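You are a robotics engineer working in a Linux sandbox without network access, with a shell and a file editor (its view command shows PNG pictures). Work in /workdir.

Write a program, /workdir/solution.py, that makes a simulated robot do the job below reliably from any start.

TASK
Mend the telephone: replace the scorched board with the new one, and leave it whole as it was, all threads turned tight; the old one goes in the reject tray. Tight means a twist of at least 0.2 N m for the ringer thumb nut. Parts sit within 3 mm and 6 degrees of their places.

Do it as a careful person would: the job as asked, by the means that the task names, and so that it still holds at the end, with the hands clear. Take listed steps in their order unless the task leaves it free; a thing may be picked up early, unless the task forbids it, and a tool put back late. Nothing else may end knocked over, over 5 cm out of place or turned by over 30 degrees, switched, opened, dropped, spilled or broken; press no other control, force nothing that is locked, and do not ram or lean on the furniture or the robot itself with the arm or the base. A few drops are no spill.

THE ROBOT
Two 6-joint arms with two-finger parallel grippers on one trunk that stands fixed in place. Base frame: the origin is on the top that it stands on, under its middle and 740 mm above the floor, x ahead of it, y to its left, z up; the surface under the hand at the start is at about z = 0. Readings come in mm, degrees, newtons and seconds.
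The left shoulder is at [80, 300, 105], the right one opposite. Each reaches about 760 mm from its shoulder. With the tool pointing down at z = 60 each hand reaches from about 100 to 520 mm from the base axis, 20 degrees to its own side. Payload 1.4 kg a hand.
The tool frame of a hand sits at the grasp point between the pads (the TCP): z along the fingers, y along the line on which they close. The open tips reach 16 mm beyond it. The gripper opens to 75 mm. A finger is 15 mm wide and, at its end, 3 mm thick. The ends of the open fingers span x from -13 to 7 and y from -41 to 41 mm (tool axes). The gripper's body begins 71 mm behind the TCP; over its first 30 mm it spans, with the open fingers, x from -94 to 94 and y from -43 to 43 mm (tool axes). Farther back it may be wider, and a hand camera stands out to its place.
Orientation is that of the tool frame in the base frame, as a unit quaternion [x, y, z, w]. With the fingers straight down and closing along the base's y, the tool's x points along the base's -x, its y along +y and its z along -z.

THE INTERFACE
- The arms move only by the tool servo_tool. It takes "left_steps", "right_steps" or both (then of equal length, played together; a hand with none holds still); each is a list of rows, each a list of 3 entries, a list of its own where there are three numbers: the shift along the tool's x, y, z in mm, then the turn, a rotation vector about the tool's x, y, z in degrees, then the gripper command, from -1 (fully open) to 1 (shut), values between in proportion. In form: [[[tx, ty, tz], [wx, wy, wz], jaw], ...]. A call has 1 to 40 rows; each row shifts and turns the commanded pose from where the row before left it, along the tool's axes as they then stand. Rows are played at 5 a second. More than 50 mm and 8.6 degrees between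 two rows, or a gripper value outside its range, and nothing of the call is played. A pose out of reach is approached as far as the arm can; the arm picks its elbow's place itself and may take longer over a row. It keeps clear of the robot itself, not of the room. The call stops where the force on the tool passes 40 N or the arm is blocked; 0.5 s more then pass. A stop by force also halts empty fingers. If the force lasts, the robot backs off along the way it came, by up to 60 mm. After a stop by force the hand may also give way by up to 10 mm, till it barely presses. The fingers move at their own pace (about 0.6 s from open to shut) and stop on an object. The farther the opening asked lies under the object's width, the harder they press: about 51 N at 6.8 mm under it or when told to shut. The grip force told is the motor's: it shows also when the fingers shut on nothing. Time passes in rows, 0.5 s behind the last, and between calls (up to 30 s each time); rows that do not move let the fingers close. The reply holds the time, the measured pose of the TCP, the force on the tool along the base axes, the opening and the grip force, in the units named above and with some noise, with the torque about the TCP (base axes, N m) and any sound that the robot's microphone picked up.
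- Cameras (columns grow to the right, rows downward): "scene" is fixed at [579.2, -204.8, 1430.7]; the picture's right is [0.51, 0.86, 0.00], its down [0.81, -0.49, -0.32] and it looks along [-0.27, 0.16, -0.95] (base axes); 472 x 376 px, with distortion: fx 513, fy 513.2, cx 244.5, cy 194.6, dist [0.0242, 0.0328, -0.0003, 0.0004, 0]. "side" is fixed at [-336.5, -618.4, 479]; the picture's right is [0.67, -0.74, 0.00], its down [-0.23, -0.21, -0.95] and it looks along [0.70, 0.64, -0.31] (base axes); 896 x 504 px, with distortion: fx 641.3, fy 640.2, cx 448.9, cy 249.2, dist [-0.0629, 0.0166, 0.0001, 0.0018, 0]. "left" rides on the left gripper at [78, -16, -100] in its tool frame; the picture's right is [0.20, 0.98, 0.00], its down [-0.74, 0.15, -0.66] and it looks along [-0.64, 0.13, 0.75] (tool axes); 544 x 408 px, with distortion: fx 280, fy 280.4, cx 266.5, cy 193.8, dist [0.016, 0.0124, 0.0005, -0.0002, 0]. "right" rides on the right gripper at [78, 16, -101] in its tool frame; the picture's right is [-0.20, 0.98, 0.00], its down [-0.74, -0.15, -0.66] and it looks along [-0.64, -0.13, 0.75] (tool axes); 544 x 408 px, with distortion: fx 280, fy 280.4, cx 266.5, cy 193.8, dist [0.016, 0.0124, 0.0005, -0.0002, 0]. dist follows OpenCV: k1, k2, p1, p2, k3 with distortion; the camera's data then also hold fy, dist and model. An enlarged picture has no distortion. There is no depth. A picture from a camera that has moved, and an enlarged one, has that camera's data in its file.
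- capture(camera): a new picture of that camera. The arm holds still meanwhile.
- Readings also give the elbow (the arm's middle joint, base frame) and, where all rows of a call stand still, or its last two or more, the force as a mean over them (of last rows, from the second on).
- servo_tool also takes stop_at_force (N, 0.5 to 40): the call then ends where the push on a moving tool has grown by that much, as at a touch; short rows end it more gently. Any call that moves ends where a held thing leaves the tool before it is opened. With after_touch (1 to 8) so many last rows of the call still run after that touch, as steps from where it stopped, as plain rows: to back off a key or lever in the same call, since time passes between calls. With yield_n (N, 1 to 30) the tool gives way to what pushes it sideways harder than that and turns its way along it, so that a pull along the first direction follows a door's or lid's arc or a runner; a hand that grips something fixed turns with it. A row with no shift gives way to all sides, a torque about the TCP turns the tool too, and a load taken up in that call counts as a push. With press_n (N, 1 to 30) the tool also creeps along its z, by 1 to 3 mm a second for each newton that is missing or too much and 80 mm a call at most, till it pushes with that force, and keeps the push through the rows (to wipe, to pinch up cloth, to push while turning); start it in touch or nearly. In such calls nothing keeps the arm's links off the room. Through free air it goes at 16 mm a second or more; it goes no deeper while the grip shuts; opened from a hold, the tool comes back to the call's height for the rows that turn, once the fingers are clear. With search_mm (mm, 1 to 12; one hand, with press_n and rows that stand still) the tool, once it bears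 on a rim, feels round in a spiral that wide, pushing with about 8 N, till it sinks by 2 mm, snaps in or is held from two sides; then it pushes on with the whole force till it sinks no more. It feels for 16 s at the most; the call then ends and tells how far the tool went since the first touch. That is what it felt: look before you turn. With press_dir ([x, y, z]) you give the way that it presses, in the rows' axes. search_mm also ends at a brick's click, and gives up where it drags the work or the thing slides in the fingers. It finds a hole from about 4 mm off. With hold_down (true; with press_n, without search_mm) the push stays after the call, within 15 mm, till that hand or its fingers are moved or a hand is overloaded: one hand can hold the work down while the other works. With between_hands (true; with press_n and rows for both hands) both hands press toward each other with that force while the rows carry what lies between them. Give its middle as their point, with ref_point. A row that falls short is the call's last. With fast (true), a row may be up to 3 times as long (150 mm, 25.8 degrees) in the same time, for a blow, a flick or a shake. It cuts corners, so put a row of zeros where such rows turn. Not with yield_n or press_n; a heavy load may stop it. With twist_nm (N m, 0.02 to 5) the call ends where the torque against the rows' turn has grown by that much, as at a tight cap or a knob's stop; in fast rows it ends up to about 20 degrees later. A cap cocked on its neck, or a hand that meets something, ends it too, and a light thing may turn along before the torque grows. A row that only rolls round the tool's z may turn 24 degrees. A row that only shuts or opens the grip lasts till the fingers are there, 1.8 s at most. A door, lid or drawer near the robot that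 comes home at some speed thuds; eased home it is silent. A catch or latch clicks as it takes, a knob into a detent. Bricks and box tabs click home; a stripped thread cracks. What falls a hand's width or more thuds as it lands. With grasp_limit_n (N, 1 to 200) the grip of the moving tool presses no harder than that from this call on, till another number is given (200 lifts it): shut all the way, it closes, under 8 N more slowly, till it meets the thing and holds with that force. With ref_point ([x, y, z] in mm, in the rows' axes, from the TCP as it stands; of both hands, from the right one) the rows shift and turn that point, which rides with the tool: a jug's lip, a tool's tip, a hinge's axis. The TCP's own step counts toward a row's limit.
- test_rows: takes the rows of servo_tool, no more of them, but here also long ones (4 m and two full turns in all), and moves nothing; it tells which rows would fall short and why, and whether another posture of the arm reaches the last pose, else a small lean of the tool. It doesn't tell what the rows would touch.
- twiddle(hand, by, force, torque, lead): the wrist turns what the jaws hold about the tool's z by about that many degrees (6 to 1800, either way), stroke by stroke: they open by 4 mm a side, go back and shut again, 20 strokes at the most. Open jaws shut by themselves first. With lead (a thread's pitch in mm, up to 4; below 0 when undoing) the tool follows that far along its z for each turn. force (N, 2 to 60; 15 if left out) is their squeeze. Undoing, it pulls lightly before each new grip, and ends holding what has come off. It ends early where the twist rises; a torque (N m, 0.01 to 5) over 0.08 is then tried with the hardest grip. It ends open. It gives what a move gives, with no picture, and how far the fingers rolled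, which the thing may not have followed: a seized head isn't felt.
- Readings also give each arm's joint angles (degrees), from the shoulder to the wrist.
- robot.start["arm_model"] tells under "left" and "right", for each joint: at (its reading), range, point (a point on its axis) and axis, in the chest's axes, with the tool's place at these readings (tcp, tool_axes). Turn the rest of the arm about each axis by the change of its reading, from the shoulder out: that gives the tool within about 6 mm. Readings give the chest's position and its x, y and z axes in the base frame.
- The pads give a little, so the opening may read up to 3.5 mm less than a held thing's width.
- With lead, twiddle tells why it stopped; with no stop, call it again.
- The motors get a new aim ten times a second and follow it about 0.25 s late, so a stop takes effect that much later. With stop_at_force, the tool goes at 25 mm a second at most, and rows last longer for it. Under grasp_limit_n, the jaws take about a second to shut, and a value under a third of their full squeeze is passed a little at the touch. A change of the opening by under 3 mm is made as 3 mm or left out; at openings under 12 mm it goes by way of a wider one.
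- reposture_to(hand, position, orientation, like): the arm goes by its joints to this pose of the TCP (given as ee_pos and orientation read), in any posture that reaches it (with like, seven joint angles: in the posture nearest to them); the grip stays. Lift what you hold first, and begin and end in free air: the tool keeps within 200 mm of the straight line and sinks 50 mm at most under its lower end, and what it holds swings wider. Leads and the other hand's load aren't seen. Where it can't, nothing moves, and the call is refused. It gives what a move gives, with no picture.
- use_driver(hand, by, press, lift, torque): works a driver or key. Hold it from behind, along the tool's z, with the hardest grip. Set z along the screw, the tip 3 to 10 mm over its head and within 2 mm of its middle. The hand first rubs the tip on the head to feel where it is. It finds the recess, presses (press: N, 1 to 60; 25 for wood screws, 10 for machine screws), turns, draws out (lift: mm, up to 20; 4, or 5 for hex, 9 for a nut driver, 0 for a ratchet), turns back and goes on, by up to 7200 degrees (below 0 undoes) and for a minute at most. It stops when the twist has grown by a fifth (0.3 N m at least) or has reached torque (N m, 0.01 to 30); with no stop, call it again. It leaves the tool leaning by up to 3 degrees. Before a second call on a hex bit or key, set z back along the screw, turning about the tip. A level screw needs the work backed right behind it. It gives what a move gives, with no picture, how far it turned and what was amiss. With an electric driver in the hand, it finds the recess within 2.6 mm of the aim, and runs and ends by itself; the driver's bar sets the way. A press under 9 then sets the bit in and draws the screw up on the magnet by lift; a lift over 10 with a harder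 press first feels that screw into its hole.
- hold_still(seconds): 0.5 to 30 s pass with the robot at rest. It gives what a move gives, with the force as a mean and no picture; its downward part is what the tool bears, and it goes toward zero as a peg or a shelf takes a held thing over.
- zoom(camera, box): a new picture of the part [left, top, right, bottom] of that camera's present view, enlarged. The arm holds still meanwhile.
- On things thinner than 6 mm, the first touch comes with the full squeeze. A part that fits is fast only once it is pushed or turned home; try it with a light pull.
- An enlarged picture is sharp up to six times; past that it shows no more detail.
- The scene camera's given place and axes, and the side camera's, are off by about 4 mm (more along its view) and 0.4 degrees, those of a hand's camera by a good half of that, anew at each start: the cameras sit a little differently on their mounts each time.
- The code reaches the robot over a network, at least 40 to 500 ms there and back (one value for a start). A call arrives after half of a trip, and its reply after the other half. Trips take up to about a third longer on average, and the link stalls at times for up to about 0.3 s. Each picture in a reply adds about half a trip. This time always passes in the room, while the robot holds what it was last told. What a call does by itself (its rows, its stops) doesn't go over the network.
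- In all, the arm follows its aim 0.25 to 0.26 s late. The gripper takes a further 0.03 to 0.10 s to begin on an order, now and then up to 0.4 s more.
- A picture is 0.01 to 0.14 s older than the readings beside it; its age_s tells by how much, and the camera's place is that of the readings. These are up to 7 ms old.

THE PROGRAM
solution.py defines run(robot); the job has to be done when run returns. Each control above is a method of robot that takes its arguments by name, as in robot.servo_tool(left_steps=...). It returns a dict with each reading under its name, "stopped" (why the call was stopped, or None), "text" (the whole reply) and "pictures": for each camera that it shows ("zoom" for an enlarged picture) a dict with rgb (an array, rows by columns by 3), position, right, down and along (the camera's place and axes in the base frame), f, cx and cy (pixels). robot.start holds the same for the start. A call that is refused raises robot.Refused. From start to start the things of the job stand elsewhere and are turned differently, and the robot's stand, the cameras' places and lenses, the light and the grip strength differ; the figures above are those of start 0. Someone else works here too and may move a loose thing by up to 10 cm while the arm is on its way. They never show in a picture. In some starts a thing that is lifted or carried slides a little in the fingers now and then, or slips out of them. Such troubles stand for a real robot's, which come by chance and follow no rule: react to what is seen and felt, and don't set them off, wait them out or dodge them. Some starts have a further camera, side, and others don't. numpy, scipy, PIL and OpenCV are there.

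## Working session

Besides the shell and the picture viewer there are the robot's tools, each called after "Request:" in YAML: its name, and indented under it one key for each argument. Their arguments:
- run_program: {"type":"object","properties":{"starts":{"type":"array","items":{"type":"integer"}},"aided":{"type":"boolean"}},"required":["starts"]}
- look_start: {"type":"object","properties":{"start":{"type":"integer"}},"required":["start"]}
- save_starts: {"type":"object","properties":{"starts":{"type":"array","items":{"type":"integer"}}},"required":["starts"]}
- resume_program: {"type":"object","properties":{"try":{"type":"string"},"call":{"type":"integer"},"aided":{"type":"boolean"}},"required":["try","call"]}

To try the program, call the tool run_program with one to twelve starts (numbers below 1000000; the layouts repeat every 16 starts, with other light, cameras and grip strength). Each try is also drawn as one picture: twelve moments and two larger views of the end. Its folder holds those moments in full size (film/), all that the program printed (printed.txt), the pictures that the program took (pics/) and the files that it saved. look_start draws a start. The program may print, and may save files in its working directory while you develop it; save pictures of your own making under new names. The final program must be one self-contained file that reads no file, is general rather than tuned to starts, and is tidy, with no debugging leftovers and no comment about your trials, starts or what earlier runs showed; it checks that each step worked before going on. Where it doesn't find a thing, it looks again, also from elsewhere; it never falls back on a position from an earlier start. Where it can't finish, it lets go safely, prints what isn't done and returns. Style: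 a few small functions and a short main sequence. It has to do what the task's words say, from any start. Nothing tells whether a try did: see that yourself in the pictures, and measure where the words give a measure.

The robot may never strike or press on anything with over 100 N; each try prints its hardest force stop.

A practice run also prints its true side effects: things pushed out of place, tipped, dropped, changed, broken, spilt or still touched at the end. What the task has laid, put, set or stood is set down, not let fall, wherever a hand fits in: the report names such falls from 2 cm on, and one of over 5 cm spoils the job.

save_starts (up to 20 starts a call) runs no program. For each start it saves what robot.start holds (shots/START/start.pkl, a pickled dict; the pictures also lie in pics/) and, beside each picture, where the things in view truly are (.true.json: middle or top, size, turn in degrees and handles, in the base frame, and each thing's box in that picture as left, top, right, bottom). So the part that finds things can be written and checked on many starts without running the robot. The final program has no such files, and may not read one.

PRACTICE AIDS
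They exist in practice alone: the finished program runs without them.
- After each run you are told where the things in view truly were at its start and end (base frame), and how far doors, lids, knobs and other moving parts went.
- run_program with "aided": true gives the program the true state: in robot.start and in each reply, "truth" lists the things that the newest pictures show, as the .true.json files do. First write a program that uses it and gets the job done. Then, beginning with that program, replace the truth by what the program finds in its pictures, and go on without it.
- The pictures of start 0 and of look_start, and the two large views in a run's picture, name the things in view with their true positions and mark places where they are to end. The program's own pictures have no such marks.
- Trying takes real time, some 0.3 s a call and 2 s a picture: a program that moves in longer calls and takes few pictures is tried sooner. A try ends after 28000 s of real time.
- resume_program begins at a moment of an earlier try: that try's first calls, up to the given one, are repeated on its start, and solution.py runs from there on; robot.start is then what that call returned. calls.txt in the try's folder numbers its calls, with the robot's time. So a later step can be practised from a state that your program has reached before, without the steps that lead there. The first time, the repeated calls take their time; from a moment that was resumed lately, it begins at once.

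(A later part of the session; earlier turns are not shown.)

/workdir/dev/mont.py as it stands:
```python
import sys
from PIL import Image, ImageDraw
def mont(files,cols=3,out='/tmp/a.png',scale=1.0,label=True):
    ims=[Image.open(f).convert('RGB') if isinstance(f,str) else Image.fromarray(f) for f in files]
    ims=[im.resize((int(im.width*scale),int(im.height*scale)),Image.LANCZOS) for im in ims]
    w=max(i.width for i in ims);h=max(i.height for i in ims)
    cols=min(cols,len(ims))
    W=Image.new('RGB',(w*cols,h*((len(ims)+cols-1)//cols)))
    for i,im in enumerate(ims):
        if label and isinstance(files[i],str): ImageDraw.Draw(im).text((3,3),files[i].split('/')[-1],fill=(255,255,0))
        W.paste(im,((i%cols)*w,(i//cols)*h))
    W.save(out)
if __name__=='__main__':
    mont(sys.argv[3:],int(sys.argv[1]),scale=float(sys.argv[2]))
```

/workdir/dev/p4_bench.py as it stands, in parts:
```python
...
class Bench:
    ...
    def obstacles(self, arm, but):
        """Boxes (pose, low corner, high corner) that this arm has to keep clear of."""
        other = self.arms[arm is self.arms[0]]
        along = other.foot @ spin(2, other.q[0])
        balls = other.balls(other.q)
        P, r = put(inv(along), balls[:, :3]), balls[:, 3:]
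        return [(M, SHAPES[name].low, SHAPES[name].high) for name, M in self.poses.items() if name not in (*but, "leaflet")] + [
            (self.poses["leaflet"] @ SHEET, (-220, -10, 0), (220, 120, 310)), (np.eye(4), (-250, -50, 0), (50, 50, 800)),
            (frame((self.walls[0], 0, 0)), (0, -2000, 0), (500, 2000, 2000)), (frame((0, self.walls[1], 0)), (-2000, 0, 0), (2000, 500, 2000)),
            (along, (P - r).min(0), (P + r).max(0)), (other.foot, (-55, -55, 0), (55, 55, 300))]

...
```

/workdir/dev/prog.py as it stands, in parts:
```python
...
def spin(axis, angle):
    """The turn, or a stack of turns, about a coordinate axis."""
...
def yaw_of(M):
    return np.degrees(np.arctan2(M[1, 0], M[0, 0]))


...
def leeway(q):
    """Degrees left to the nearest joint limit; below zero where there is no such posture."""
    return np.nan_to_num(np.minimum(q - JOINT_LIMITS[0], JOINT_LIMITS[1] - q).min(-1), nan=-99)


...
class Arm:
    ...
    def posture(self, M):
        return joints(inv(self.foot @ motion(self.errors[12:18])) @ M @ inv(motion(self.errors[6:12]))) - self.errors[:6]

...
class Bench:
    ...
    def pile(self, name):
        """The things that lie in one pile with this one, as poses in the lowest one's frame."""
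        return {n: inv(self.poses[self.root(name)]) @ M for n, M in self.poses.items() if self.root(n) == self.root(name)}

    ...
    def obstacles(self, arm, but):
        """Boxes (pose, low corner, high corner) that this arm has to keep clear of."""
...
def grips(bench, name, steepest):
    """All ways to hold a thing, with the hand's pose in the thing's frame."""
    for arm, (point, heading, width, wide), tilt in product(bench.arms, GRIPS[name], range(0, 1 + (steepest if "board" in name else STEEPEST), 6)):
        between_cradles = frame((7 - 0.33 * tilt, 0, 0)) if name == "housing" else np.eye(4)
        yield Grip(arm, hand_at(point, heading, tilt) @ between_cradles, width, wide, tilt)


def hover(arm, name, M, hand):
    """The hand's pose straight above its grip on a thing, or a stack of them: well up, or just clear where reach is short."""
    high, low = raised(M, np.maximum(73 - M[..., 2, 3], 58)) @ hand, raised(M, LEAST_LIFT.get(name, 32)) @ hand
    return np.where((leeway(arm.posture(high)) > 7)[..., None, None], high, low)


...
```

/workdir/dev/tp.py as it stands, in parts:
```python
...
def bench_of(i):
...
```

```bash
cd /workdir && cat dev/p5_plan.py dev/tp.py dev/tp.sh dev/ts.py dev/dv.py dev/build.sh
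```

```text
# ---------------------------------------------------------------- choosing grips, places and ways

PAD = np.array([-3, 0, 10])
BOARD_GRIPS = [((0, 7.8, 13), heading, 27.7 if heading % 180 else 21.5, 44) for heading in (0, 90, 180, 270)]
NUT_GRIPS = [((0, 0, 30), heading, 23.5, 44) for heading in range(0, 360, 60)]
# Where the pads touch, the hand's heading, the thing's width there, and how wide the jaws open for it.
GRIPS = {"handset": [((0, 0, 34), heading, 34.4, 52) for heading in (0, 180)],
         "housing": [((0, 52, 72), heading, 21.3, 32) for heading in (0, 180)],
         "keypad": [((0, 0, 17), heading, 55.2, 72) for heading in (90, 270)],
         "ringer": [((x, 0, 11), heading, 41, 54) for x in (-22.4, 22.4) for heading in (0, 180)],
         "scorched board": BOARD_GRIPS, "new board": BOARD_GRIPS, "left nut": NUT_GRIPS, "right nut": NUT_GRIPS}
LEAST_LIFT, STEEPEST = {"handset": 47, "housing": 58, "keypad": 42}, 30
Grip, Move = namedtuple("Grip", "arm hand width wide tilt"), namedtuple("Move", "cost grip goal")


def hand_at(point, heading, tilt):
    return tool(point, heading, tilt) @ frame(-PAD)


def grips(bench, name, steepest):
    """All ways to hold a thing, with the hand's pose in the thing's frame."""
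    for arm, (point, heading, width, wide), tilt in product(bench.arms, GRIPS[name], range(0, 1 + (steepest if "board" in name else STEEPEST), 6)):
        between_cradles = frame((7 - 0.33 * tilt, 0, 0)) if name == "housing" else np.eye(4)
        yield Grip(arm, hand_at(point, heading, tilt) @ between_cradles, width, wide, tilt)


def hover(arm, name, M, hand):
    """The hand's pose straight above its grip on a thing, or a stack of them: well up, or just clear where reach is short."""
    high, low = raised(M, np.maximum(73 - M[..., 2, 3], 58)) @ hand, raised(M, LEAST_LIFT.get(name, 32)) @ hand
    return np.where((leeway(arm.posture(high)) > 7)[..., None, None], high, low)


def effort(bench, name, grip, poses, among=()):
    """How awkward it is to have a thing at each of these poses and to lift it from there; inf where it can't be done."""
    arm, cost, but = grip.arm, np.full(len(poses), np.inf), (name, "pad", *among)
    low, high = arm.posture(poses @ grip.hand), arm.posture(hover(arm, name, poses, grip.hand))
    spare = np.minimum(leeway(low), leeway(high))
    can = spare > 3
    if can.any():
        room = np.minimum(bench.room(arm, low[can], None, but, -99), bench.room(arm, high[can], (name, inv(grip.hand)), but, -99))
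        reach = norm(poses[can, :2, 3] - arm.foot[:2, 3], axis=1)
        cost[can] = np.maximum(14 - spare[can], 0) / 4 + np.maximum(30 - room, 0) / 10 + reach / 400 + (grip.tilt / 25) ** 2
        cost[can] += np.where(room > 6, 0, np.inf)
    return cost


def effort_now(bench, name, grip):
    return effort(bench, name, grip, bench.poses[name][None], bench.pile(name))[0]


def goals_of(bench, name):
    """The poses in which a thing may end, and the things among which it then lies."""
    if name == "scorched board":
        return np.array([bench.poses["tray"] @ frame((0, 0, 4), yaw) for yaw in (0, 180, -12, 12, 168, 192)]), ["tray"]
    return np.array([bench.seat(name) @ spin(2, yaw) for yaw in (range(0, 360, 30) if name in NUTS else [0])]), bench.seated


def choose_grip(bench, name, goals, among=(), steepest=STEEPEST):
    """The easiest way to bring a thing to one of the goals in one grip."""
    best = Move(np.inf, None, None)
    for grip in grips(bench, name, steepest):
        now = effort_now(bench, name, grip)
        if now < best.cost:
            cost = now + effort(bench, name, grip, goals, among)
            if cost.min() < best.cost:
                best = Move(cost.min(), grip, goals[cost.argmin()])
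    return best


def free_room(bench, name, poses):
    """How far a thing on the table at each of these poses is from the nearest cell that isn't free."""
    free = bench.headroom > SHAPES[name].high[2]
    for other, M in bench.poses.items():
        if other != name and other != "leaflet":
            free &= ~cells(other, M, 0)
    room = cv2.distanceTransform(free.astype(np.uint8), cv2.DIST_L2, 5) * CELL - CELL / 2
    return sample(room, (put(poses, SHAPES[name].hull) - GRID[0, 0])[..., 1::-1] / CELL).min(1)


def choose_spot(bench, name, whim=0.0):
    """The easiest way to put a thing down on the table so that it can be brought to its goal from there."""
    near = GRID[(bench.headroom > 0) & (norm(GRID - bench.poses["base"][:3, 3], axis=2) < 700)]
    poses = frame(bench.chance.choice(near, 30000) + bench.chance.uniform(-5, 5, (30000, 3)) * (1, 1, 0), bench.chance.uniform(0, 360, 30000))
    room = free_room(bench, name, poses)
    cost = np.maximum(25 + 0.4 * SHAPES[name].high[2] - room, 0) / 12 + norm(poses[:, :3, 3] - bench.poses["base"][:3, 3], axis=1) / 300
    poses, cost = poses[room > 12][:600], cost[room > 12][:600]
    ways, first, second = list(grips(bench, name, 48)), [], []
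    for grip in ways:
        now, later = effort_now(bench, name, grip), effort(bench, name, grip, *goals_of(bench, name)).min() if grip.tilt <= STEEPEST else np.inf
        there = effort(bench, name, grip, poses) if min(now, later) < np.inf else np.full(len(poses), np.inf)
        first.append(now + there)
        second.append(later + there)
    cost = cost + np.min(first, axis=0) + np.min(second, axis=0) + whim * bench.chance.random(len(poses))
    if not np.isfinite(cost).any():
        return Move(np.inf, None, None)
    best = cost.argmin()
    return Move(cost[best], ways[np.argmin(first, axis=0)[best]], poses[best])


def reserved(bench, name, move):
    """The bench after a move, with no room left for tall things under the hand at either end of it."""
    after = copy(bench)
    after.poses, after.seated = {**bench.poses, name: move.goal}, bench.seated - {name}
    after.headroom = np.where(cells(name, move.goal, 0), 0, bench.headroom)
    for M in (bench.poses[name], move.goal):
        for *centre, radius in move.grip.arm.balls(move.grip.arm.posture(M @ move.grip.hand))[ARM_BALLS:]:
            under = norm(GRID[..., :2] - centre[:2], axis=2) < radius
            after.headroom[under] = np.minimum(after.headroom[under], centre[2] - radius - 10)
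    return after


def draft(bench, names, whim):
    """A place on the table for each of these things that needs one, or None. A board needs one if no single grip will do."""
    future, places = copy(bench), {}
    for name in names:
        after = future
        if "board" not in name or choose_grip(future, name, *goals_of(future, name)).cost > 12:
            move = choose_spot(future, name, whim)
            if not move.grip:
                return None
            after, places[name] = reserved(future, name, move), move.goal
        if "board" in name:
            future.headroom = reserved(after, name, choose_grip(after, name, *goals_of(after, name))).headroom
        else:
            future = after
    return places


def plan_places(bench, names):
    """Share out the table among the things that have yet to be put down, the bulky ones first."""
    names = [name for name in ("scorched board", "new board", "housing", "handset", "keypad", "ringer", *NUTS) if name in names]
    for whim in (0, 2, 4, 6, 8, 10):
        bench.places = draft(bench, names, whim)
        if bench.places is not None:
            return
    raise Trouble("there is no room on the table")


def find_way(bench, arm, goal):
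    """Postures that lead to the goal clear of everything: straight there, or by way of one or two others."""
    start, load = arm.goal, arm.held and (arm.held, arm.in_hand)
    ends = np.array([start, goal])
    at_ends = bench.room(arm, ends, load)

    def needed(q):
        return np.minimum(18, (at_ends - 3 + 0.8 * abs(q[:, None, :4] - ends[:, :4]).max(2)).min(1))

    def clear(a, b):
        q = finely([a, b], 3)
        return (bench.room(arm, q, load) > needed(q)).all()

    if clear(start, goal):
        return [goal]
    share = bench.chance.uniform(-0.1, 1.1, (1000, 6))
    vias = start + share * (goal - start)
    vias[:, 1:4] += bench.chance.uniform(0, 1, (1000, 1)) * (FOLDED - vias)[:, 1:4]
    vias += bench.chance.normal(0, 10, vias.shape)
    vias = vias[leeway(vias) > 3]
    vias = vias[bench.room(arm, vias, load) > 20]
    out, back = [], []
    for via in vias[np.argsort(norm(vias[:, None] - ends, axis=2).sum(1))][:250]:
        reached = clear(start, via), clear(via, goal)
        if all(reached):
            return [via, goal]
        out, back = out + [via] * int(reached[0]), back + [via] * int(reached[1])
    for a, b in product(out[:15], back[:15]):
        if clear(a, b):
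            return [a, b, goal]
    raise Trouble(f"there is no clear way for the {arm.side} arm")


def go_home(bench, arm):
    if abs(arm.q - arm.home).max() > 3:
        arm.follow(find_way(bench, arm, arm.home))


def travel(bench, arm, M):
    """Bring the hand to a pose, the other arm having made room."""
    go_home(bench, bench.arms[arm is bench.arms[0]])
    goal = arm.posture(M)
    if leeway(goal) < 0:
        raise Trouble("the place is out of reach")
    arm.follow(find_way(bench, arm, goal), 25 if arm.held else 35)


def viewpoints(bench, arm, name, distances, margin):
    """Poses of the empty hand, well clear of everything, whose camera faces a thing; the nearest to its present posture first."""
    M, shape = bench.poses[name], SHAPES[name]
    hands = np.array([tool(put(M, (shape.low + shape.high) / 2), heading, tilt) @ frame(arm.mount[:3, 2] * (125 - distance))
                      for heading, tilt, distance in product(range(0, 360, 15), (-10, 0, 10, 20, 30), distances)])
    hands = hands[leeway(arm.posture(hands)) > 5]
    hands = hands[bench.room(arm, arm.posture(hands)) > margin] if len(hands) else hands
    return hands[np.argsort(norm(arm.posture(hands) - arm.q, axis=1))]


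import sys; sys.path.insert(0,'/workdir/dev')
from dv import *
from ts import Fake
def bench_of(i):
    r=Fake(i); b=Bench(r); prog.HOME,keep=FOLDED,prog.HOME
    order=[0,2,1]; r.d['scene']=[r.d['scene'][k] for k in order]
    def follow(a,path,*x,**k): a.q=a.goal=np.array(path[-1],float)
    def srch(view,shape,c,rad,oth,turns=ALL_ROUND):
        if len(turns)<20 and i in (5,7,15): return 1,(frame((620,740,0),-90) if i==5 else r.T['leaflet'])
        return search(view,shape,c,rad,oth,turns)
    prog.search=srch
    prog.Arm.follow=follow; survey(b); prog.HOME=keep
    for a in b.arms: a.home=a.q=a.goal=HOME+(a.home[0],0,0,0,0,0)
    return b,r.T
def tray_goals(b): return np.array([b.poses['tray']@frame((0,0,4),a) for a in (0,180)])
def pic(b,arms=()):
    im=((b.headroom>0)[...,None]*np.array([90,110,140])).astype(np.uint8).repeat(3,0).repeat(3,1)
    px=lambda P:((P[:,1::-1]-GRID[0,0,1::-1])*.3+1).astype(np.int32)
    for n,M in b.poses.items():
        S=SHAPES[n]; c=(S.low+S.high)/2; cv2.polylines(im,[px(put(M,rect(*(S.high-S.low)[:2],0,*c[:2])))],True,(255,255,255) if n in b.seated else (255,255,0))
    return np.ascontiguousarray(im[::-1,::-1][40:330])
if __name__=='__main__':
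  ims=[]
  for i in map(int,sys.argv[1:]):
    b,T=bench_of(i); t=time.time(); txt=[]
    def do(name,c,g,goal):
        if g is None: txt.append(f'{name} FAIL'); return
        a=g.arm
        try:
            a.jaws=g.wide; travel(b,a,hover(a,name,b.poses[name],g.hand)); del b.poses[name]; b.seated.discard(name); a.held,a.in_hand,a.jaws=name,inv(g.hand),g.width
            travel(b,a,hover(a,name,goal,g.hand))
        except Trouble as e: txt.append('!!way')
        a.held=None; b.poses[name]=goal; txt.append(f'{name[:4]} {a.side[0]}{g.tilt}:{c:.0f}')
    try: plan_places(b,list(GRIPS))
    except Trouble: print(i,'NO PLAN'); ims.append(pic(b)); continue
    for name in ('handset','housing','keypad','left nut','right nut','ringer'):
        do(name,*choose_grip(b,name,b.places[name][None]))
    ims.append(pic(b))
    for name in ('scorched board','new board'):
        if name in b.places: txt.append('RELAY'); do(name,*choose_grip(b,name,b.places[name][None],steepest=48)); ims[-1]=pic(b)
        do(name,*choose_grip(b,name,*goals_of(b,name)))
    b.seated.add('new board')
    for name in ('ringer','left nut','right nut','keypad','housing','handset'):
        do(name,*choose_grip(b,name,*goals_of(b,name))); b.seated.add(name)
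    print(i,round(time.time()-t),' '.join(txt),flush=True)
  mont(ims,2,out=f'/tmp/p{sys.argv[1]}.png')
export OMP_NUM_THREADS=1 OPENBLAS_NUM_THREADS=1
(python3 tp.py 0 1 2 3 4 5 6 7 > /tmp/o1 2>&1 & python3 tp.py 8 9 10 11 12 13 14 15 > /tmp/o2 2>&1; wait); cat /tmp/o1 /tmp/o2; python3 mont.py 2 0.7 /tmp/p0.png /tmp/p8.png
import sys; sys.path.insert(0,'/workdir/dev')
from dv import *
class Fake:
    def __init__(s,i): s.start,s.T=start(i); s.d=pickle.load(open(glob.glob(f'/workdir/runs/01[78]_start{i}/survey.pkl')[0],'rb')); s.k=-1
    def capture(s,camera): s.k+=1; return {'pictures':{'scene':s.d['scene'][s.k][0]}}
def bench_of(i):
    r=Fake(i); b=Bench(r)
    for a in b.arms:
        def follow(path,*x,a=a,**k): a.q=a.goal=np.array(path[-1],float)
        a.follow=follow
    keep=prog.map_bench
    def mb(bench,view,reach): b.view=view; keep(bench,view,reach)
    prog.map_bench=mb; survey(b); prog.map_bench=keep
    for a in b.arms: del a.follow
    return b,r.T
if __name__=='__main__':
  ims=[];maps=[]
  for i in range(16):
    t=time.time(); b,T=bench_of(i)
    print('\n',i,round(time.time()-t,1),*[(n,change(T[n],b.poses[n])[[0,1,5]].round().tolist()) for n in ('base','new board','tray','leaflet') if n in T],b.walls,T['tray'][:2,3]+(385,870))
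    ims.append(draw(b.view,b.shapes(),1)); maps.append((b.table[::-1,::-1,None]*np.array([255,255,255])).astype(np.uint8).repeat(2,0).repeat(2,1))
    b.robot=None
    for a in b.arms: a.robot=None
    pickle.dump((b,T),open(f'/workdir/dev/bench{i}.pkl','wb'))
  mont(ims,4); mont(maps,4,out='/tmp/b.png')
"""dev helpers for prog"""
import sys,pickle,json,time,glob; sys.path.insert(0,'/workdir/dev')
import prog; from prog import *
from mont import mont
np.set_printoptions(precision=2, suppress=True, linewidth=170)
def draw(view,items,scale=2,mask=True):
    im=view.rgb.copy()
    if mask: im[view.clear==0]=im[view.clear==0]*0.6+np.array([0,50,50])
    im=cv2.resize(im,None,fx=scale,fy=scale,interpolation=cv2.INTER_CUBIC)
    for k,(shape,M) in enumerate(items):
        P,D=outline(view,shape,M,[(s,N) for s,N in items if N is not M])
        if len(P):
          for u,v in (view.pixels(put(M,P))+.5)*scale-.5: cv2.circle(im,(int(round(u*16)),int(round(v*16))),9,[(255,0,255),(255,255,0),(0,255,255)][k%3],-1,cv2.LINE_AA,4)
    return im
NAMES={'telephone base':'base','telephone housing':'housing','telephone handset':'handset','telephone keypad':'keypad','bell ringer':'ringer','scorched board':'scorched board','new board':'new board','antistatic pad':'pad','reject tray':'tray','leaflet':'leaflet','ringer thumb nut':'nut'}
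def truths(tr):
    out={}
    for t in tr:
        if 'centre' in t and t['name'] in NAMES:
            out.setdefault(NAMES[t['name']],[]).append((frame([*t['centre'][:2],t['foot_top_z'][0]],t['yaw']),t['tilt']))
    return out
def start(i):
    s=pickle.load(open(f'/workdir/shots/{i}/start.pkl','rb')); T={}
    for f in glob.glob(f'/workdir/shots/{i}/pics/*.true.json'):
        tr=json.load(open(f)); tr=tr['things'] if isinstance(tr,dict) else tr
        for k,v in truths(tr).items(): T.setdefault(k,[]).extend(m for m,_ in v)
    if 'base' not in T: T['base']=[level(T['housing'][0],0)]
    return s,{k:min(v,key=lambda m:norm(m[:2,3]-T['base'][0][:2,3])) for k,v in T.items()}
#!/bin/sh
cd /workdir/dev; cat p[0-9]_*.py > prog.py
```

View /workdir/start0/pics/000_side.png

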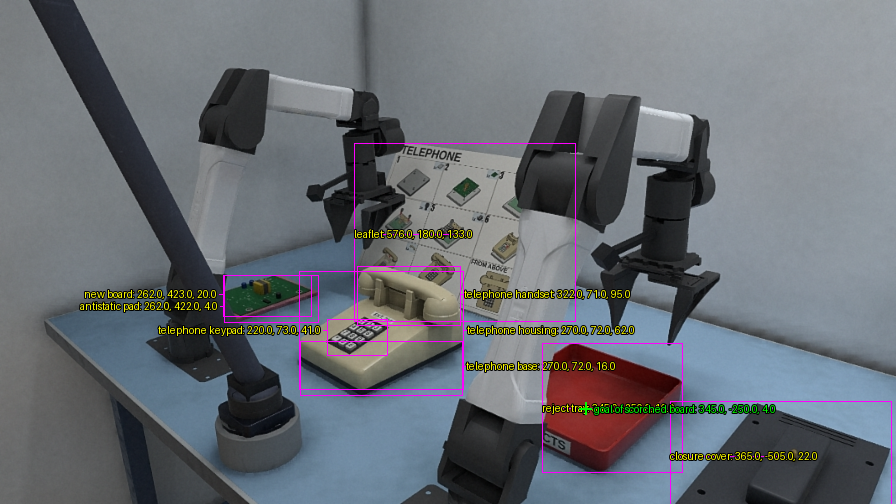

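```bash
cd /workdir/dev && sh build.sh && time sh tp.sh
```

```text
0 12 hand l24:5 housing FAIL keyp r30:7 left l6:5 righ l0:5 ring l6:1 scor r12:2 new  l0:1 ring l6:1 left l6:3 righ l0:4 keypad FAIL hous l18:3 hand l18:3
1 17 handset FAIL !!way hous r12:4 keyp r0:3 left r30:8 righ r6:2 ring l18:4 scor r0:1 RELAY new  l0:1 new board FAIL ring l18:4 left nut FAIL right nut FAIL keypad FAIL housing FAIL hand l30:9
2 11 hand l18:3 hous l12:3 keyp l0:2 left l6:2 righ l6:2 ring l0:1 scorched board FAIL new  l0:1 ring l0:1 left l6:2 righ l6:2 keyp l0:2 hous l12:3 hand l18:3
3 11 hand l18:2 hous r30:5 keyp r6:2 left l6:2 righ r12:2 ring l12:3 scor r12:2 new  l6:2 ring l12:3 left l6:1 right nut FAIL keypad FAIL housing FAIL hand l18:2
4 11 hand l18:5 hous l12:5 keyp l0:1 left l6:2 righ l12:2 ring l0:1 scor l6:2 new  l18:3 ring l0:1 left l6:2 righ l0:2 keyp l0:1 hous l12:5 hand l18:5
5 NO PLAN
6 9 hand l30:5 hous r12:5 keyp r6:1 left r6:2 righ r12:3 ring r6:2 scor r0:2 RELAY new  l0:1 new  l18:3 ringer FAIL left nut FAIL right nut FAIL keypad FAIL housing FAIL hand l30:5
7 25 hand l6:6 hous l24:5 keyp l0:1 left l12:2 righ l6:2 ring l6:1 !!way scor l0:1 !!way new  l18:3 !!way ring l6:1 !!way left l12:2 !!way righ l6:2 !!way keyp l0:1 !!way hous l24:5 !!way hand l6:4
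8 9 hand l12:4 hous l12:2 keyp r12:2 left l6:2 righ l6:2 ring l6:2 scorched board FAIL new  l0:1 ring l6:2 left l6:2 righ l6:2 keypad FAIL hous l12:2 hand l18:2
9 12 !!way hand l12:5 hous l18:5 keypad FAIL left l12:2 righ l30:7 ring l0:2 scorched board FAIL new  l0:1 ring l0:2 left l12:2 righ l30:7 keyp l0:2 hous l18:5 !!way hand l12:5
10 9 hand r18:6 hous r12:4 keyp r0:1 left r6:3 righ r12:3 ring r6:2 scor r0:2 new  l18:3 ring l24:6 left nut FAIL right nut FAIL keypad FAIL housing FAIL handset FAIL
11 16 hand l12:5 hous l18:2 keyp l0:1 left l6:2 righ l12:3 ring l0:2 RELAY scor l0:2 scorched board FAIL new  l12:2 ring l0:2 left l6:2 righ l12:3 keyp l0:1 hous l18:2 hand l12:5
12 8 hand r0:5 hous r0:5 keyp r6:2 left r6:2 righ r6:3 ring r6:2 scor r0:1 new  r24:4 ring r6:2 left r6:2 righ r0:2 keyp r6:2 hous r0:5 hand r0:4
13 9 hand r18:3 hous r18:3 keyp l6:2 left l18:3 righ r12:3 ring r12:2 scor r0:2 new  l12:2 ringer FAIL left l18:3 righ l18:3 keyp l6:2 housing FAIL handset FAIL
14 9 hand r24:5 hous r24:4 keyp r6:3 left r18:3 righ r12:3 ring r6:2 scor r6:2 new  l18:3 ring l30:5 left nut FAIL righ l24:4 keypad FAIL housing FAIL handset FAIL
15 10 hand l18:4 hous l18:3 keyp l0:2 left l6:2 righ l6:2 ringer FAIL scor l18:3 new  l0:2 ring l0:1 left l6:2 righ l6:2 keyp l0:2 hous l18:3 hand l18:3
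real	2m29.404s
user	4m31.727s
sys	0m1.969s
```

```bash
cd /workdir/dev && python3 - <<'E'
s=open('p4_bench.py').read()
s=s.replace('''        """Boxes (pose, low corner, high corner) that this arm has to keep clear of."""
        other = self.arms[arm is self.arms[0]]
        along = other.foot @ spin(2, other.q[0])
        balls = other.balls(other.q)
''','''        """Boxes (pose, low corner, high corner) that this arm has to keep clear of, the other arm being at home."""
        other = self.arms[arm is self.arms[0]]
        along = other.foot @ spin(2, other.home[0])
        balls = other.balls(other.home)
''')
open('p4_bench.py','w').write(s)
E
sh build.sh && time sh tp.sh
```

```text
0 11 hand l24:5 hous r24:3 keyp r12:2 left l6:1 righ r6:2 ring l6:1 scor r12:2 new  l0:1 ring l6:1 left l6:1 righ r6:2 keyp r12:2 hous r24:3 hand l18:3
1 21 handset FAIL !!way hous r12:4 keyp r0:3 left r30:8 righ r6:2 ring l24:6 scor r0:1 RELAY new  l0:1 new  r0:2 ring l18:4 left r0:4 righ r6:2 keyp r0:3 !!way hous r12:4 hand r0:6
2 11 hand l18:3 hous l12:3 keyp l0:2 left l6:2 righ l6:2 ring l0:1 scor r12:3 new  l0:1 ring l0:1 left l6:2 righ l6:2 keyp l0:2 hous l12:3 hand l18:3
3 12 hand l18:2 hous r30:5 keyp r6:2 left l6:2 righ r12:2 ring l12:3 scor r12:2 new  l6:2 ring l12:3 left l6:1 righ r12:2 keyp r6:2 hous r30:5 hand l18:2
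4 10 hand l18:5 hous l12:5 keyp l0:1 left l6:2 righ l12:2 ring l0:1 scor l6:2 new  l18:3 ring l0:1 left l6:2 righ l0:2 keyp l0:1 hous l12:5 hand l18:5
5 NO PLAN
6 9 hand l30:5 hous r12:5 keyp r6:1 left r6:2 righ r12:3 ring r6:2 scor r0:2 RELAY new  l0:1 new  r0:2 ring r6:2 left r6:1 righ r12:3 keyp r6:1 hous r12:5 hand l30:5
7 24 hand l6:6 hous l24:5 keyp l0:1 left l12:2 righ l6:2 ring l6:1 !!way scor l0:1 !!way new  l18:3 !!way ring l6:1 !!way left l12:2 !!way righ l6:2 !!way keyp l0:1 !!way hous l24:5 !!way hand l6:4
8 10 hand l12:4 hous l12:2 keyp r12:2 left l6:2 righ l6:2 ring l6:2 scor r12:2 new  l0:1 ring l6:2 left l6:2 righ l6:2 keyp r12:2 hous l12:2 hand l18:2
9 12 !!way hand l12:5 hous l18:5 keyp r6:3 left l12:2 righ r24:4 ring l0:2 scor r18:3 new  l0:1 ring l0:2 left l12:2 righ r18:4 keyp r6:3 hous l18:4 !!way hand l12:5
10 9 hand r18:6 hous r12:4 keyp r0:1 left r6:3 righ r12:3 ring r6:2 scor r0:2 new  l18:3 ring r6:2 left r12:2 righ r12:3 keyp r0:1 hous r12:4 hand r18:5
11 15 hand l12:5 hous l18:2 keyp l0:1 left l6:2 righ l12:3 ring l0:2 RELAY scor l0:2 scor r0:2 new  l12:2 ring l0:2 left l6:2 righ l12:3 keyp l0:1 hous l18:2 hand l12:5
12 7 hand r0:5 hous r0:5 keyp r6:2 left r6:2 righ r6:3 ring r6:2 scor r0:1 new  r24:4 ring r6:2 left r6:2 righ r0:2 keyp r6:2 hous r0:5 hand r0:4
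13 9 hand r18:3 hous r18:3 keyp l6:2 left l18:3 righ r12:3 ring r12:2 scor r0:2 new  l12:2 ring r12:2 left l18:3 righ r6:2 keyp l6:2 hous r18:3 hand r18:3
14 12 hand r24:5 hous r24:4 keyp r6:3 left r18:3 righ r12:3 ring r6:2 scor r6:2 new  l18:3 ring r6:2 left r18:3 righ r12:3 keyp r6:3 hous r24:4 hand r18:3
15 10 hand l18:4 hous l18:3 keyp l0:2 left l6:2 righ l6:2 ring r12:2 scor r12:2 new  l0:2 ring r12:2 left l6:2 righ l6:2 keyp l0:2 hous l18:3 hand l18:3
real	2m32.597s
user	4m37.084s
sys	0m1.997s
```

```bash
cd /workdir/dev && cat h.py | sed -n 1,200p | head -150
```

```text
import numpy as np, pickle, time
from scipy.spatial.transform import Rotation as Rot
np.set_printoptions(precision=2, suppress=True, linewidth=160)
def T(p=(0,0,0),R=np.eye(3)):
    M=np.eye(4); M[:3,:3]=R; M[:3,3]=p; return M
def Rz(d): return Rot.from_euler('z',d,degrees=True).as_matrix()
def Ry(d): return Rot.from_euler('y',d,degrees=True).as_matrix()
def Rx(d): return Rot.from_euler('x',d,degrees=True).as_matrix()
DOWN=np.diag([-1.,1,-1])
def pose(r,h): return T(r[h+'_ee_pos'],Rot.from_quat(r[h+'_orientation']).as_matrix())
def rows_between(A,B,jaw,step=30,turn=7):
    d=np.linalg.norm(B[:3,3]-A[:3,3]); w=Rot.from_matrix(A[:3,:3].T@B[:3,:3]).as_rotvec(degrees=True)
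    n=int(max(1,np.ceil(d/step),np.ceil(np.linalg.norm(w)/turn)))
    out=[];R=A[:3,:3]
    for i in range(n):
        out.append([(R.T@(B[:3,3]-A[:3,3])/n).tolist(),(w/n).tolist(),jaw])
        R=R@Rot.from_rotvec(w/n,degrees=True).as_matrix()
    return out
def diff(A,B):
    return B[:3,3]-A[:3,3], Rot.from_matrix(B[:3,:3]@A[:3,:3].T).as_rotvec(degrees=True)
from PIL import Image
def ik(M,hand):
    x,z=M[:3,0],M[:3,2]; side=1 if hand=='left' else -1
    W=M[:3,3]-166.25*z-44*x-[60,300*side,105]
    az=np.arctan2(W[1],W[0]); er=np.array([np.cos(az),np.sin(az),0]); et=np.array([-er[1],er[0],0])
    S=np.arctan2(z@er,z[2])%(2*np.pi); d=np.sin(S)*er+[0,0,np.cos(S)]
    swing=np.arcsin(z@et)
    r,h=W@er-74*np.sin(S)-20,W[2]-74*np.cos(S)
    D=np.hypot(r,h); a,b=264,252.24
    c=(a*a+b*b-D*D)/(2*a*b)
    if abs(c)>1: return None
    j2=np.arctan2(r,h)-np.arccos((a*a+D*D-b*b)/(2*a*D))
    j4=np.pi-np.arccos(c)+np.arctan2(60,245)
    x0=np.cross(et,d)
    roll=np.arctan2(np.cross(x0,x)@z,x0@x)
    return np.degrees([-side*az,j2,j4,S-j2-j4,np.pi/2+side*swing,-side*roll])
def tool(p,head=0,tilt=0): return T(p,Rz(head)@Ry(-tilt)@DOWN)
class R_:
    def __init__(s,robot):
        s.robot=robot; s.r=robot.start; s.jaw={'left':-1,'right':-1}; s.log=open('log.txt','w'); s.n=0; s.pics=[]
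        if 'left_ee_pos' not in s.r: s.r=robot.hold_still(seconds=0.5)
        for h in s.jaw:
            if s.r[h+'_finger_force']>3: s.jaw[h]=1
    def p(s,*a): print(*a,file=s.log,flush=True)
    def pose(s,h): return pose(s.r,h)
    def rep(s,h,B=None):
        r=s.r; extra=[l for l in r['text'].split('\n') if not l.startswith(('left_','right_','chest','time','stops so','stopped')) and 'joints allow' not in l]
        s.p(h,np.array(r[h+'_ee_pos']),*(diff(B,s.pose(h)) if B is not None else ()),'F',r[h+'_force'],r[h+'_ft_torque'],'o',r[h+'_opening'],r[h+'_finger_force'],'t',r['time'],(r['stopped'] or '')[:90],extra)
    def go(s,h,B,step=30,fix=0,**k):
        for i in range(fix+1):
            rows=rows_between(s.pose(h),B,s.jaw[h],step)
            while rows:
                s.r=s.robot.servo_tool(**{h+'_steps':rows[:40]},**k); rows=rows[40:]
            s.rep(h,B)
    def up(s,h,d,**k):
        B=s.pose(h); B[:3,3]+=d if np.ndim(d) else [0,0,d]; s.go(h,B,**k)
    def grip(s,h,jaw,**k):
        s.jaw[h]=jaw; s.r=s.robot.servo_tool(**{h+'_steps':[[[0,0,0],[0,0,0],jaw]]},**k); s.rep(h)
    def keep(s,r,name,key):
        p=r['pictures'][key]; Image.fromarray(p['rgb']).save(name+'.png'); p=dict(p); p['truth']=r.get('truth'); p['read']={k:v for k,v in s.r.items() if k.startswith(('left_','right_'))}
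        pickle.dump(p,open(name+'.pkl','wb')); s.last=r; return p
    def cap(s,cam,name): return s.keep(s.robot.capture(camera=cam),name,cam)
    def zoom(s,cam,box,name): return s.keep(s.robot.zoom(camera=cam,box=[int(b) for b in box]),name,'zoom')
    def zoom_at(s,cam,P,rad,name):
        p=s.fixed[cam]; d=np.array(P)-p['position']; z=d@p['along']; u=p['cx']+p['f']*(d@p['right'])/z; v=p['cy']+p['f']*(d@p['down'])/z
        H,W=p['rgb'].shape[:2]; b=p['f']*rad/z; a=b*W/H
        return s.zoom(cam,[max(0,u-a),max(0,v-b),min(W,u+a),min(H,v+b)],name)
    def truth(s,*names):
        for t in s.last.get('truth',[]):
            if 'centre' in t and any(n in t['name'] for n in names): s.p('   T',t['name'],t['centre'],t['yaw'],t['tilt'],t['foot_top_z'])
def fixed(start): return pickle.load(open(f'/workdir/shots/{start}/start.pkl','rb'))['pictures']
import models
from models import View,Shape,solids,fingers,scan,fit,frame,inv,draw
class X_(R_):
    err=np.eye(4)
    def see(s,h,names,W,name,rad=20,held=None,rim=12):
        p=s.cap(h,name); v=View(p); Tt=s.pose(h); tl=inv(v.pose)@Tt; oth=[(Shape(fingers(s.r[h+'_opening'])),tl,2)]
        if held: oth.append((Shape(solids([held[0]])),tl@held[1],2))
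        S=Shape(solids(names)); M=tl@inv(s.true(h))@W
        sc,M=scan(v,S,M,rad,[-4,0,4],2,oth,rim=rim); M,q,N,H=fit(v,S,M,oth)
        Tr=W@inv(M)@tl; s.dp=Tr[:3,3]-Tt[:3,3]; s.dR=Tr[:3,:3]@Tt[:3,:3].T
        s.p('   see',name,round(sc,2),round(q,2),N,'err',*diff(Tt,Tr),'dq',ik(Tr,h)-ik(Tt,h),'true',Tr[:3,3]); return Tr
    dp=np.array([-8,-11,-5.]); dR=Rot.from_rotvec([-3,-2,4.4],degrees=True).as_matrix()
    def true(s,h): P=s.pose(h); return T(P[:3,3]+s.dp,s.dR@P[:3,:3])
    def to(s,h,B,**k): s.go(h,T(B[:3,3]-s.dp,s.dR.T@B[:3,:3]),**k)
def fk(q,hand):
    side=1 if hand=='left' else -1
    M=T([60,300*side,105],Rz(-side*q[0]))@T([20,0,0],Ry(q[1]))@T([0,0,264],Ry(q[2]-90))@T([245,0,60],Ry(q[3]+90))@T([0,0,74],Rx(-side*(q[4]-90)))@T(R=Rz(-side*q[5]))
    return M@T([44,0,166.25])
def X6(x): return T(x[:3],Rot.from_rotvec(x[3:],degrees=True).as_matrix())
CAL=np.array([1.89,-0.76,-0.56,-3.08,-1.79,2.59,0.45,-2.11,0.27,0.01,-0.15,-0.95,-0.57,2.04,-11.27,1.29,-0.2,2.76])
class Y_(R_):
    def model(s,A,h): return X6(CAL[12:])@fk(ik(A,h)+CAL[:6],h)@X6(CAL[6:12])
    def unmodel(s,G,h): return fk(ik(inv(X6(CAL[12:]))@G@inv(X6(CAL[6:12])),h)-CAL[:6],h)
    def true(s,h): return s.model(s.pose(h),h)
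    def to(s,h,G,**k): s.go(h,s.unmodel(G,h),**k)
    def see(s,h,names,W,name,rad=10,held=None,rim=12,slack=(10,5)):
        p=s.cap(h,name); v=View(p); tl=inv(v.pose)@s.pose(h); oth=[(Shape(fingers(s.r[h+'_opening'])),tl,2)]
        if held: oth.append((Shape(solids([held[0]])),tl@held[1],2))
        S=Shape(solids(names)); M=tl@inv(s.true(h))@W
        if rad: sc,M=scan(v,S,M,rad,[-4,0,4],2,oth,rim=rim)
        M,q,N,H=fit(v,S,M,oth,slack=slack,reaches=(12,6,3) if rad else (6,3)); W2=s.true(h)@inv(tl)@M
        s.p('   see',name,round(q,2),N,'moved',*diff(W,W2)); return W2
    def path(s,h,Gs,jaws,**k):
        A=s.pose(h); rows=[]
        for G,j in zip(Gs,jaws):
            B=s.unmodel(G,h); D=inv(A)@B; rows.append([D[:3,3].tolist(),Rot.from_matrix(D[:3,:3]).as_rotvec(degrees=True).tolist(),j]); A=B
        s.jaw[h]=jaws[-1]; s.r=s.robot.servo_tool(**{h+'_steps':rows},**k); s.rep(h,B)
def jaw(w): return 1-w/37.5
up=lambda G,d:T([0,0,d])@G
class Z_(Y_):
    def __init__(s,robot):
        super().__init__(robot); s.cmd={h:s.pose(h) for h in s.jaw}
    def send(s,h,Bs,jaws=None,quiet=False,**k):
        A=s.cmd[h]; rows=[]
        for B in Bs: rows+=rows_between(A,B,s.jaw[h],k.get('step',30)); A=B
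        k.pop('step',None)
        while rows: s.r=s.robot.servo_tool(**{h+'_steps':rows[:40]},**k); rows=rows[40:]
        s.cmd[h]=A.copy()
        if s.r['stopped']:
            if 'line' in s.r['stopped']: s.cmd[h][2,3]=s.pose(h)[2,3]
            else: s.cmd[h]=s.pose(h)
        if 'press_n' in k: s.cmd[h][:3,3]=s.pose(h)[:3,3]
        if not quiet: s.rep(h,A)
    def go(s,h,B,fix=0,**k):
        s.send(h,[B],quiet=fix>0,**k)
        for i in range(fix):
            s.send(h,[s.cmd[h]@inv(s.pose(h))@B],quiet=True)
        if fix: s.rep(h,B)
    def up(s,h,d,**k): s.send(h,[T(d if np.ndim(d) else [0,0,d])@s.cmd[h]],**k)
    def path(s,h,Gs,**k): s.send(h,[s.unmodel(G,h) for G in Gs],**k)
```

View /tmp/a.png

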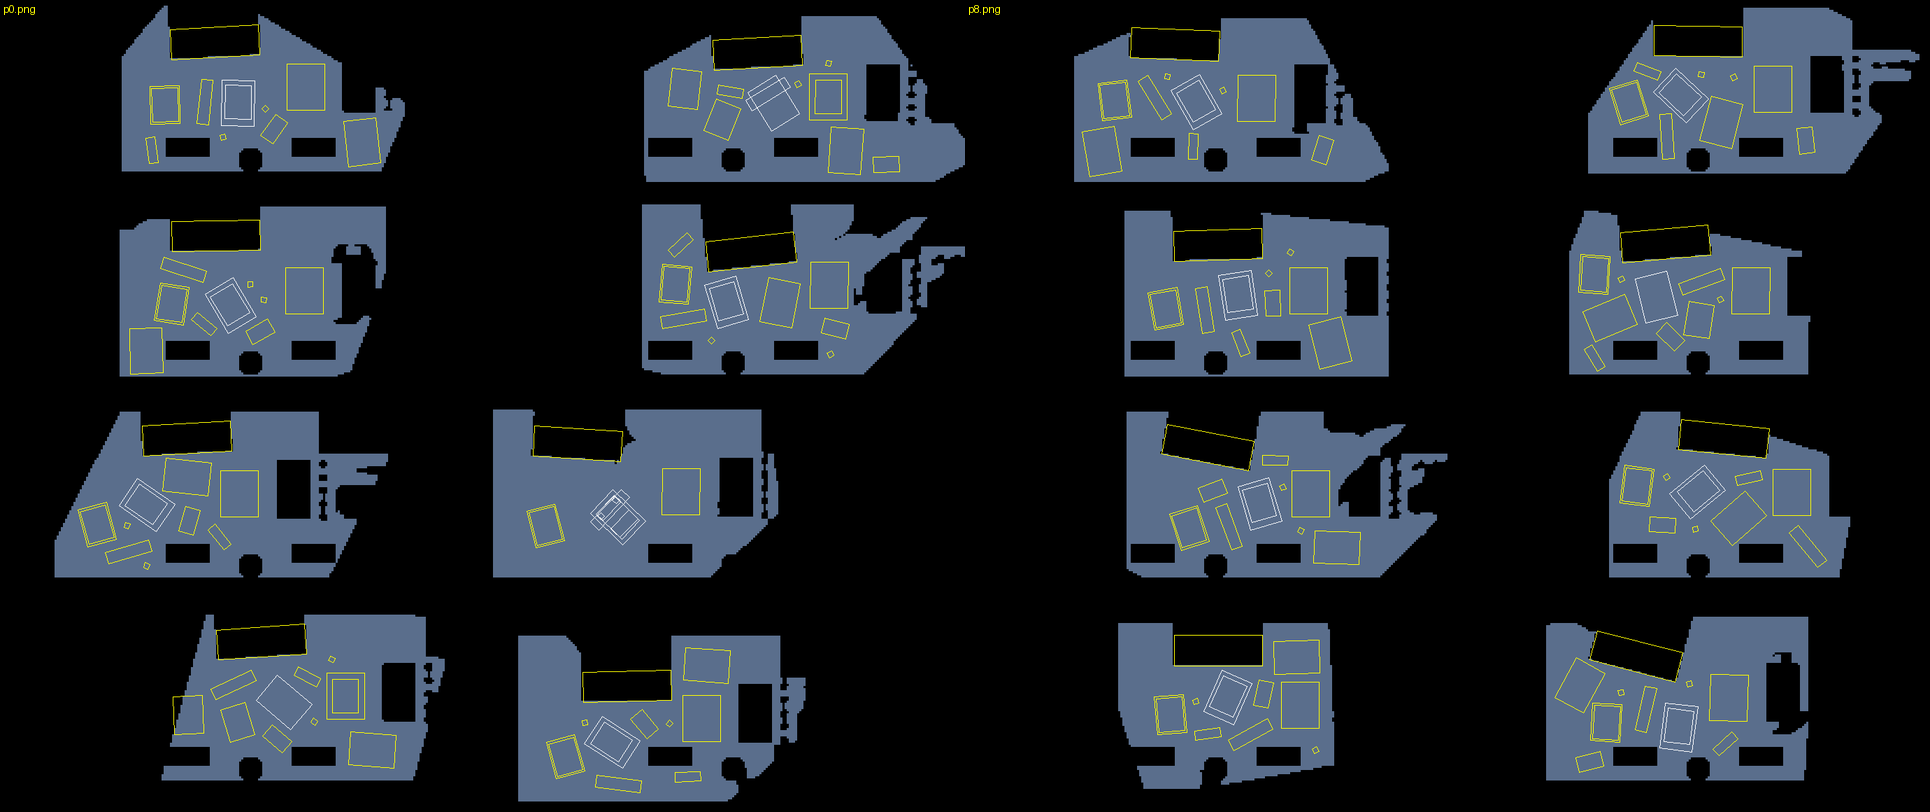

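```bash
cd /workdir/dev && cat > t13.py <<'E'
from tp import *
def why(b,name,M,among,steep=48):
    for g in grips(b,name,steep):
        a=g.arm; lo=a.posture(M@g.hand); hi=a.posture(hover(a,name,M,g.hand))
        if leeway(lo)>-8:
            but=(name,'pad',*among)
            d=''
            if leeway(hi)>-8:
                B=a.balls(lo); d=np.array([gap(B,*t) for t in b.obstacles(a,but)]).round(); B=a.balls(hi); d=(d,np.array([gap(B,*t) for t in b.obstacles(a,but)]).round())
            print('  ',a.side,g.tilt,round(yaw_of(M@g.hand)),lo.round(),hi.round(),d)
import pickle,os
def cached(i):
    f=f'/workdir/dev/bench{i}.pkl'
    b,T=bench_of(i); return b,T
b,T=cached(1); print(list(b.poses)); why(b,'handset',b.poses['handset'],b.pile('handset'))
b,T=cached(5); print(b.walls, b.poses['new board'][:3,3],yaw_of(b.poses['new board'])); why(b,'new board',b.poses['new board'],b.pile('new board'),66)
E
python3 t13.py
```

```text
['tray', 'pad', 'new board', 'base', 'scorched board', 'ringer', 'left nut', 'right nut', 'keypad', 'housing', 'handset', 'leaflet']
   left 24 121 [-61.  52.  32.  72.   1.  -3.] [-61.  nan  nan  nan   1.  -3.] 
   left 30 121 [-61.  41.  55.  55.   1.  -3.] [-61.  51.  23.  77.   1.  -3.] (array([185., 178., 115.,  69., 288., 164.,  -7., 141.]), array([213., 159., 143.,  68., 288., 178.,  -7., 141.]))
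   right 0 121 [ 20.   5. 102.  73.  -0.  78.] [20.  5. 91. 84. -0. 78.] (array([163., 299.,  98., 179., 240., 484., 289., 351.]), array([190., 326., 120., 180., 240., 484., 289., 351.]))
   right 6 121 [ 23.   4. 102.  73.  -6.  82.] [23.  5. 91. 84. -6. 82.] (array([173., 286., 105., 176., 252., 474., 279., 339.]), array([192., 315., 127., 177., 252., 474., 279., 339.]))
   right 12 121 [ 27.   4. 102.  73. -12.  85.] [ 27.   4.  91.  84. -12.  85.] (array([182., 273., 111., 170., 263., 465., 270., 329.]), array([193., 302., 133., 171., 263., 465., 270., 329.]))
   right 18 121 [ 31.   4. 102.  74. -18.  89.] [ 31.   4.  91.  85. -18.  89.] (array([185., 261., 116., 164., 275., 457., 262., 319.]), array([194., 289., 138., 165., 275., 457., 262., 319.]))
   right 24 121 [ 35.   4. 102.  75. -24.  93.] [ 35.   5.  91.  86. -24.  93.] (array([185., 249., 116., 157., 283., 450., 255., 311.]), array([195., 276., 138., 158., 283., 450., 255., 311.]))
   right 30 121 [ 38.   5. 102.  76. -30.  98.] [ 38.   5.  91.  87. -30.  98.] (array([185., 237., 115., 149., 288., 444., 249., 304.]), array([195., 264., 137., 149., 288., 444., 249., 304.]))
   right 0 -59 [ 36.   4. 103.  73.   0. -86.] [ 36.   4.  92.  84.   0. -86.] (array([183., 269., 114., 155., 291., 470., 280., 361.]), array([195., 296., 136., 155., 291., 470., 280., 361.]))
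   right 6 -59 [ 32.   4. 102.  74.   6. -89.] [ 32.   4.  91.  85.   6. -89.] (array([183., 278., 114., 162., 279., 485., 292., 370.]), array([194., 305., 136., 162., 279., 485., 292., 370.]))
   right 12 -59 [ 28.   4. 102.  75.  12. -93.] [ 28.   4.  90.  86.  12. -93.] (array([173., 287., 114., 168., 267., 492., 300., 379.]), array([193., 314., 136., 168., 267., 492., 300., 379.]))
   right 18 -59 [ 25.   5. 101.  76.  18. -97.] [ 25.   5.  90.  87.  18. -97.] (array([159., 296., 114., 175., 256., 501., 309., 389.]), array([191., 323., 136., 175., 256., 501., 309., 389.]))
   right 24 -59 [  21.    6.  100.   78.   24. -101.] [  21.    6.   89.   89.   24. -101.] (array([145., 305., 114., 178., 244., 509., 318., 399.]), array([187., 328., 136., 178., 244., 509., 318., 399.]))
   right 30 -59 [  18.    8.   99.   81.   29. -106.] [  18.    8.   88.   91.   29. -106.] (array([131., 314., 112., 181., 233., 518., 328., 409.]), array([172., 328., 134., 181., 233., 518., 328., 409.]))
[ 740. 1140.] [191.61 895.91   8.  ] -75.67666698725338
   left 66 -166 [ 90.  75.  24.  52. -62.  58.] [ 90.  nan  nan  nan -62.  58.] 
   left 36 -76 [ 74.  68.  24.  55.  18. -26.] [ 74.  nan  nan  nan  18. -26.] 
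   left 42 -76 [ 73.  57.  50.  36.  21. -25.] [ 73.  61.  27.  55.  21. -25.] (array([173.,  64.,  90.,  91.,  96., 179., 104.,  54.,  71., 236., 328., 461., 206., 601., 620.]), array([169.,  97., 112., 113., 110., 185.,  95.,  41.,  69., 256., 332., 461., 206., 605., 624.]))
   left 48 -76 [ 72.  51.  63.  22.  24. -23.] [ 72.  50.  51.  36.  24. -23.] (array([178.,  59.,  87.,  88.,  94., 176., 115.,  59.,  73., 233., 320., 458., 216., 593., 612.]), array([179.,  85., 103., 103., 102., 181., 118.,  59.,  67., 250., 318., 458., 216., 591., 610.]))
   left 54 -76 [ 71.  48.  74.  10.  27. -21.] [ 71.  44.  64.  22.  27. -21.] (array([180.,  58.,  86.,  87.,  93., 175., 123.,  58.,  54., 232., 315., 455., 227., 588., 607.]), array([183.,  76.,  95.,  96.,  97., 177., 130.,  58.,  67., 244., 310., 455., 227., 583., 602.]))
   left 60 -76 [ 70.  46.  82.  -3.  29. -19.] [ 70.  41.  75.   9.  29. -19.] (array([181.,  59.,  87.,  88.,  94., 168., 126.,  45.,  29., 231., 312., 453., 227., 584., 603.]), array([186.,  69.,  91.,  92.,  94., 176., 137.,  59.,  67., 240., 304., 453., 227., 577., 596.]))
   left 66 -76 [ 69.  45.  89. -15.  32. -16.] [ 69.  39.  83.  -4.  32. -16.] (array([180.,  61.,  90.,  89.,  75., 145., 111.,  21.,   3., 232., 310., 452., 226., 583., 602.]), array([187.,  65.,  90.,  91.,  95., 178., 141.,  61.,  64., 237., 300., 452., 226., 573., 592.]))
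```

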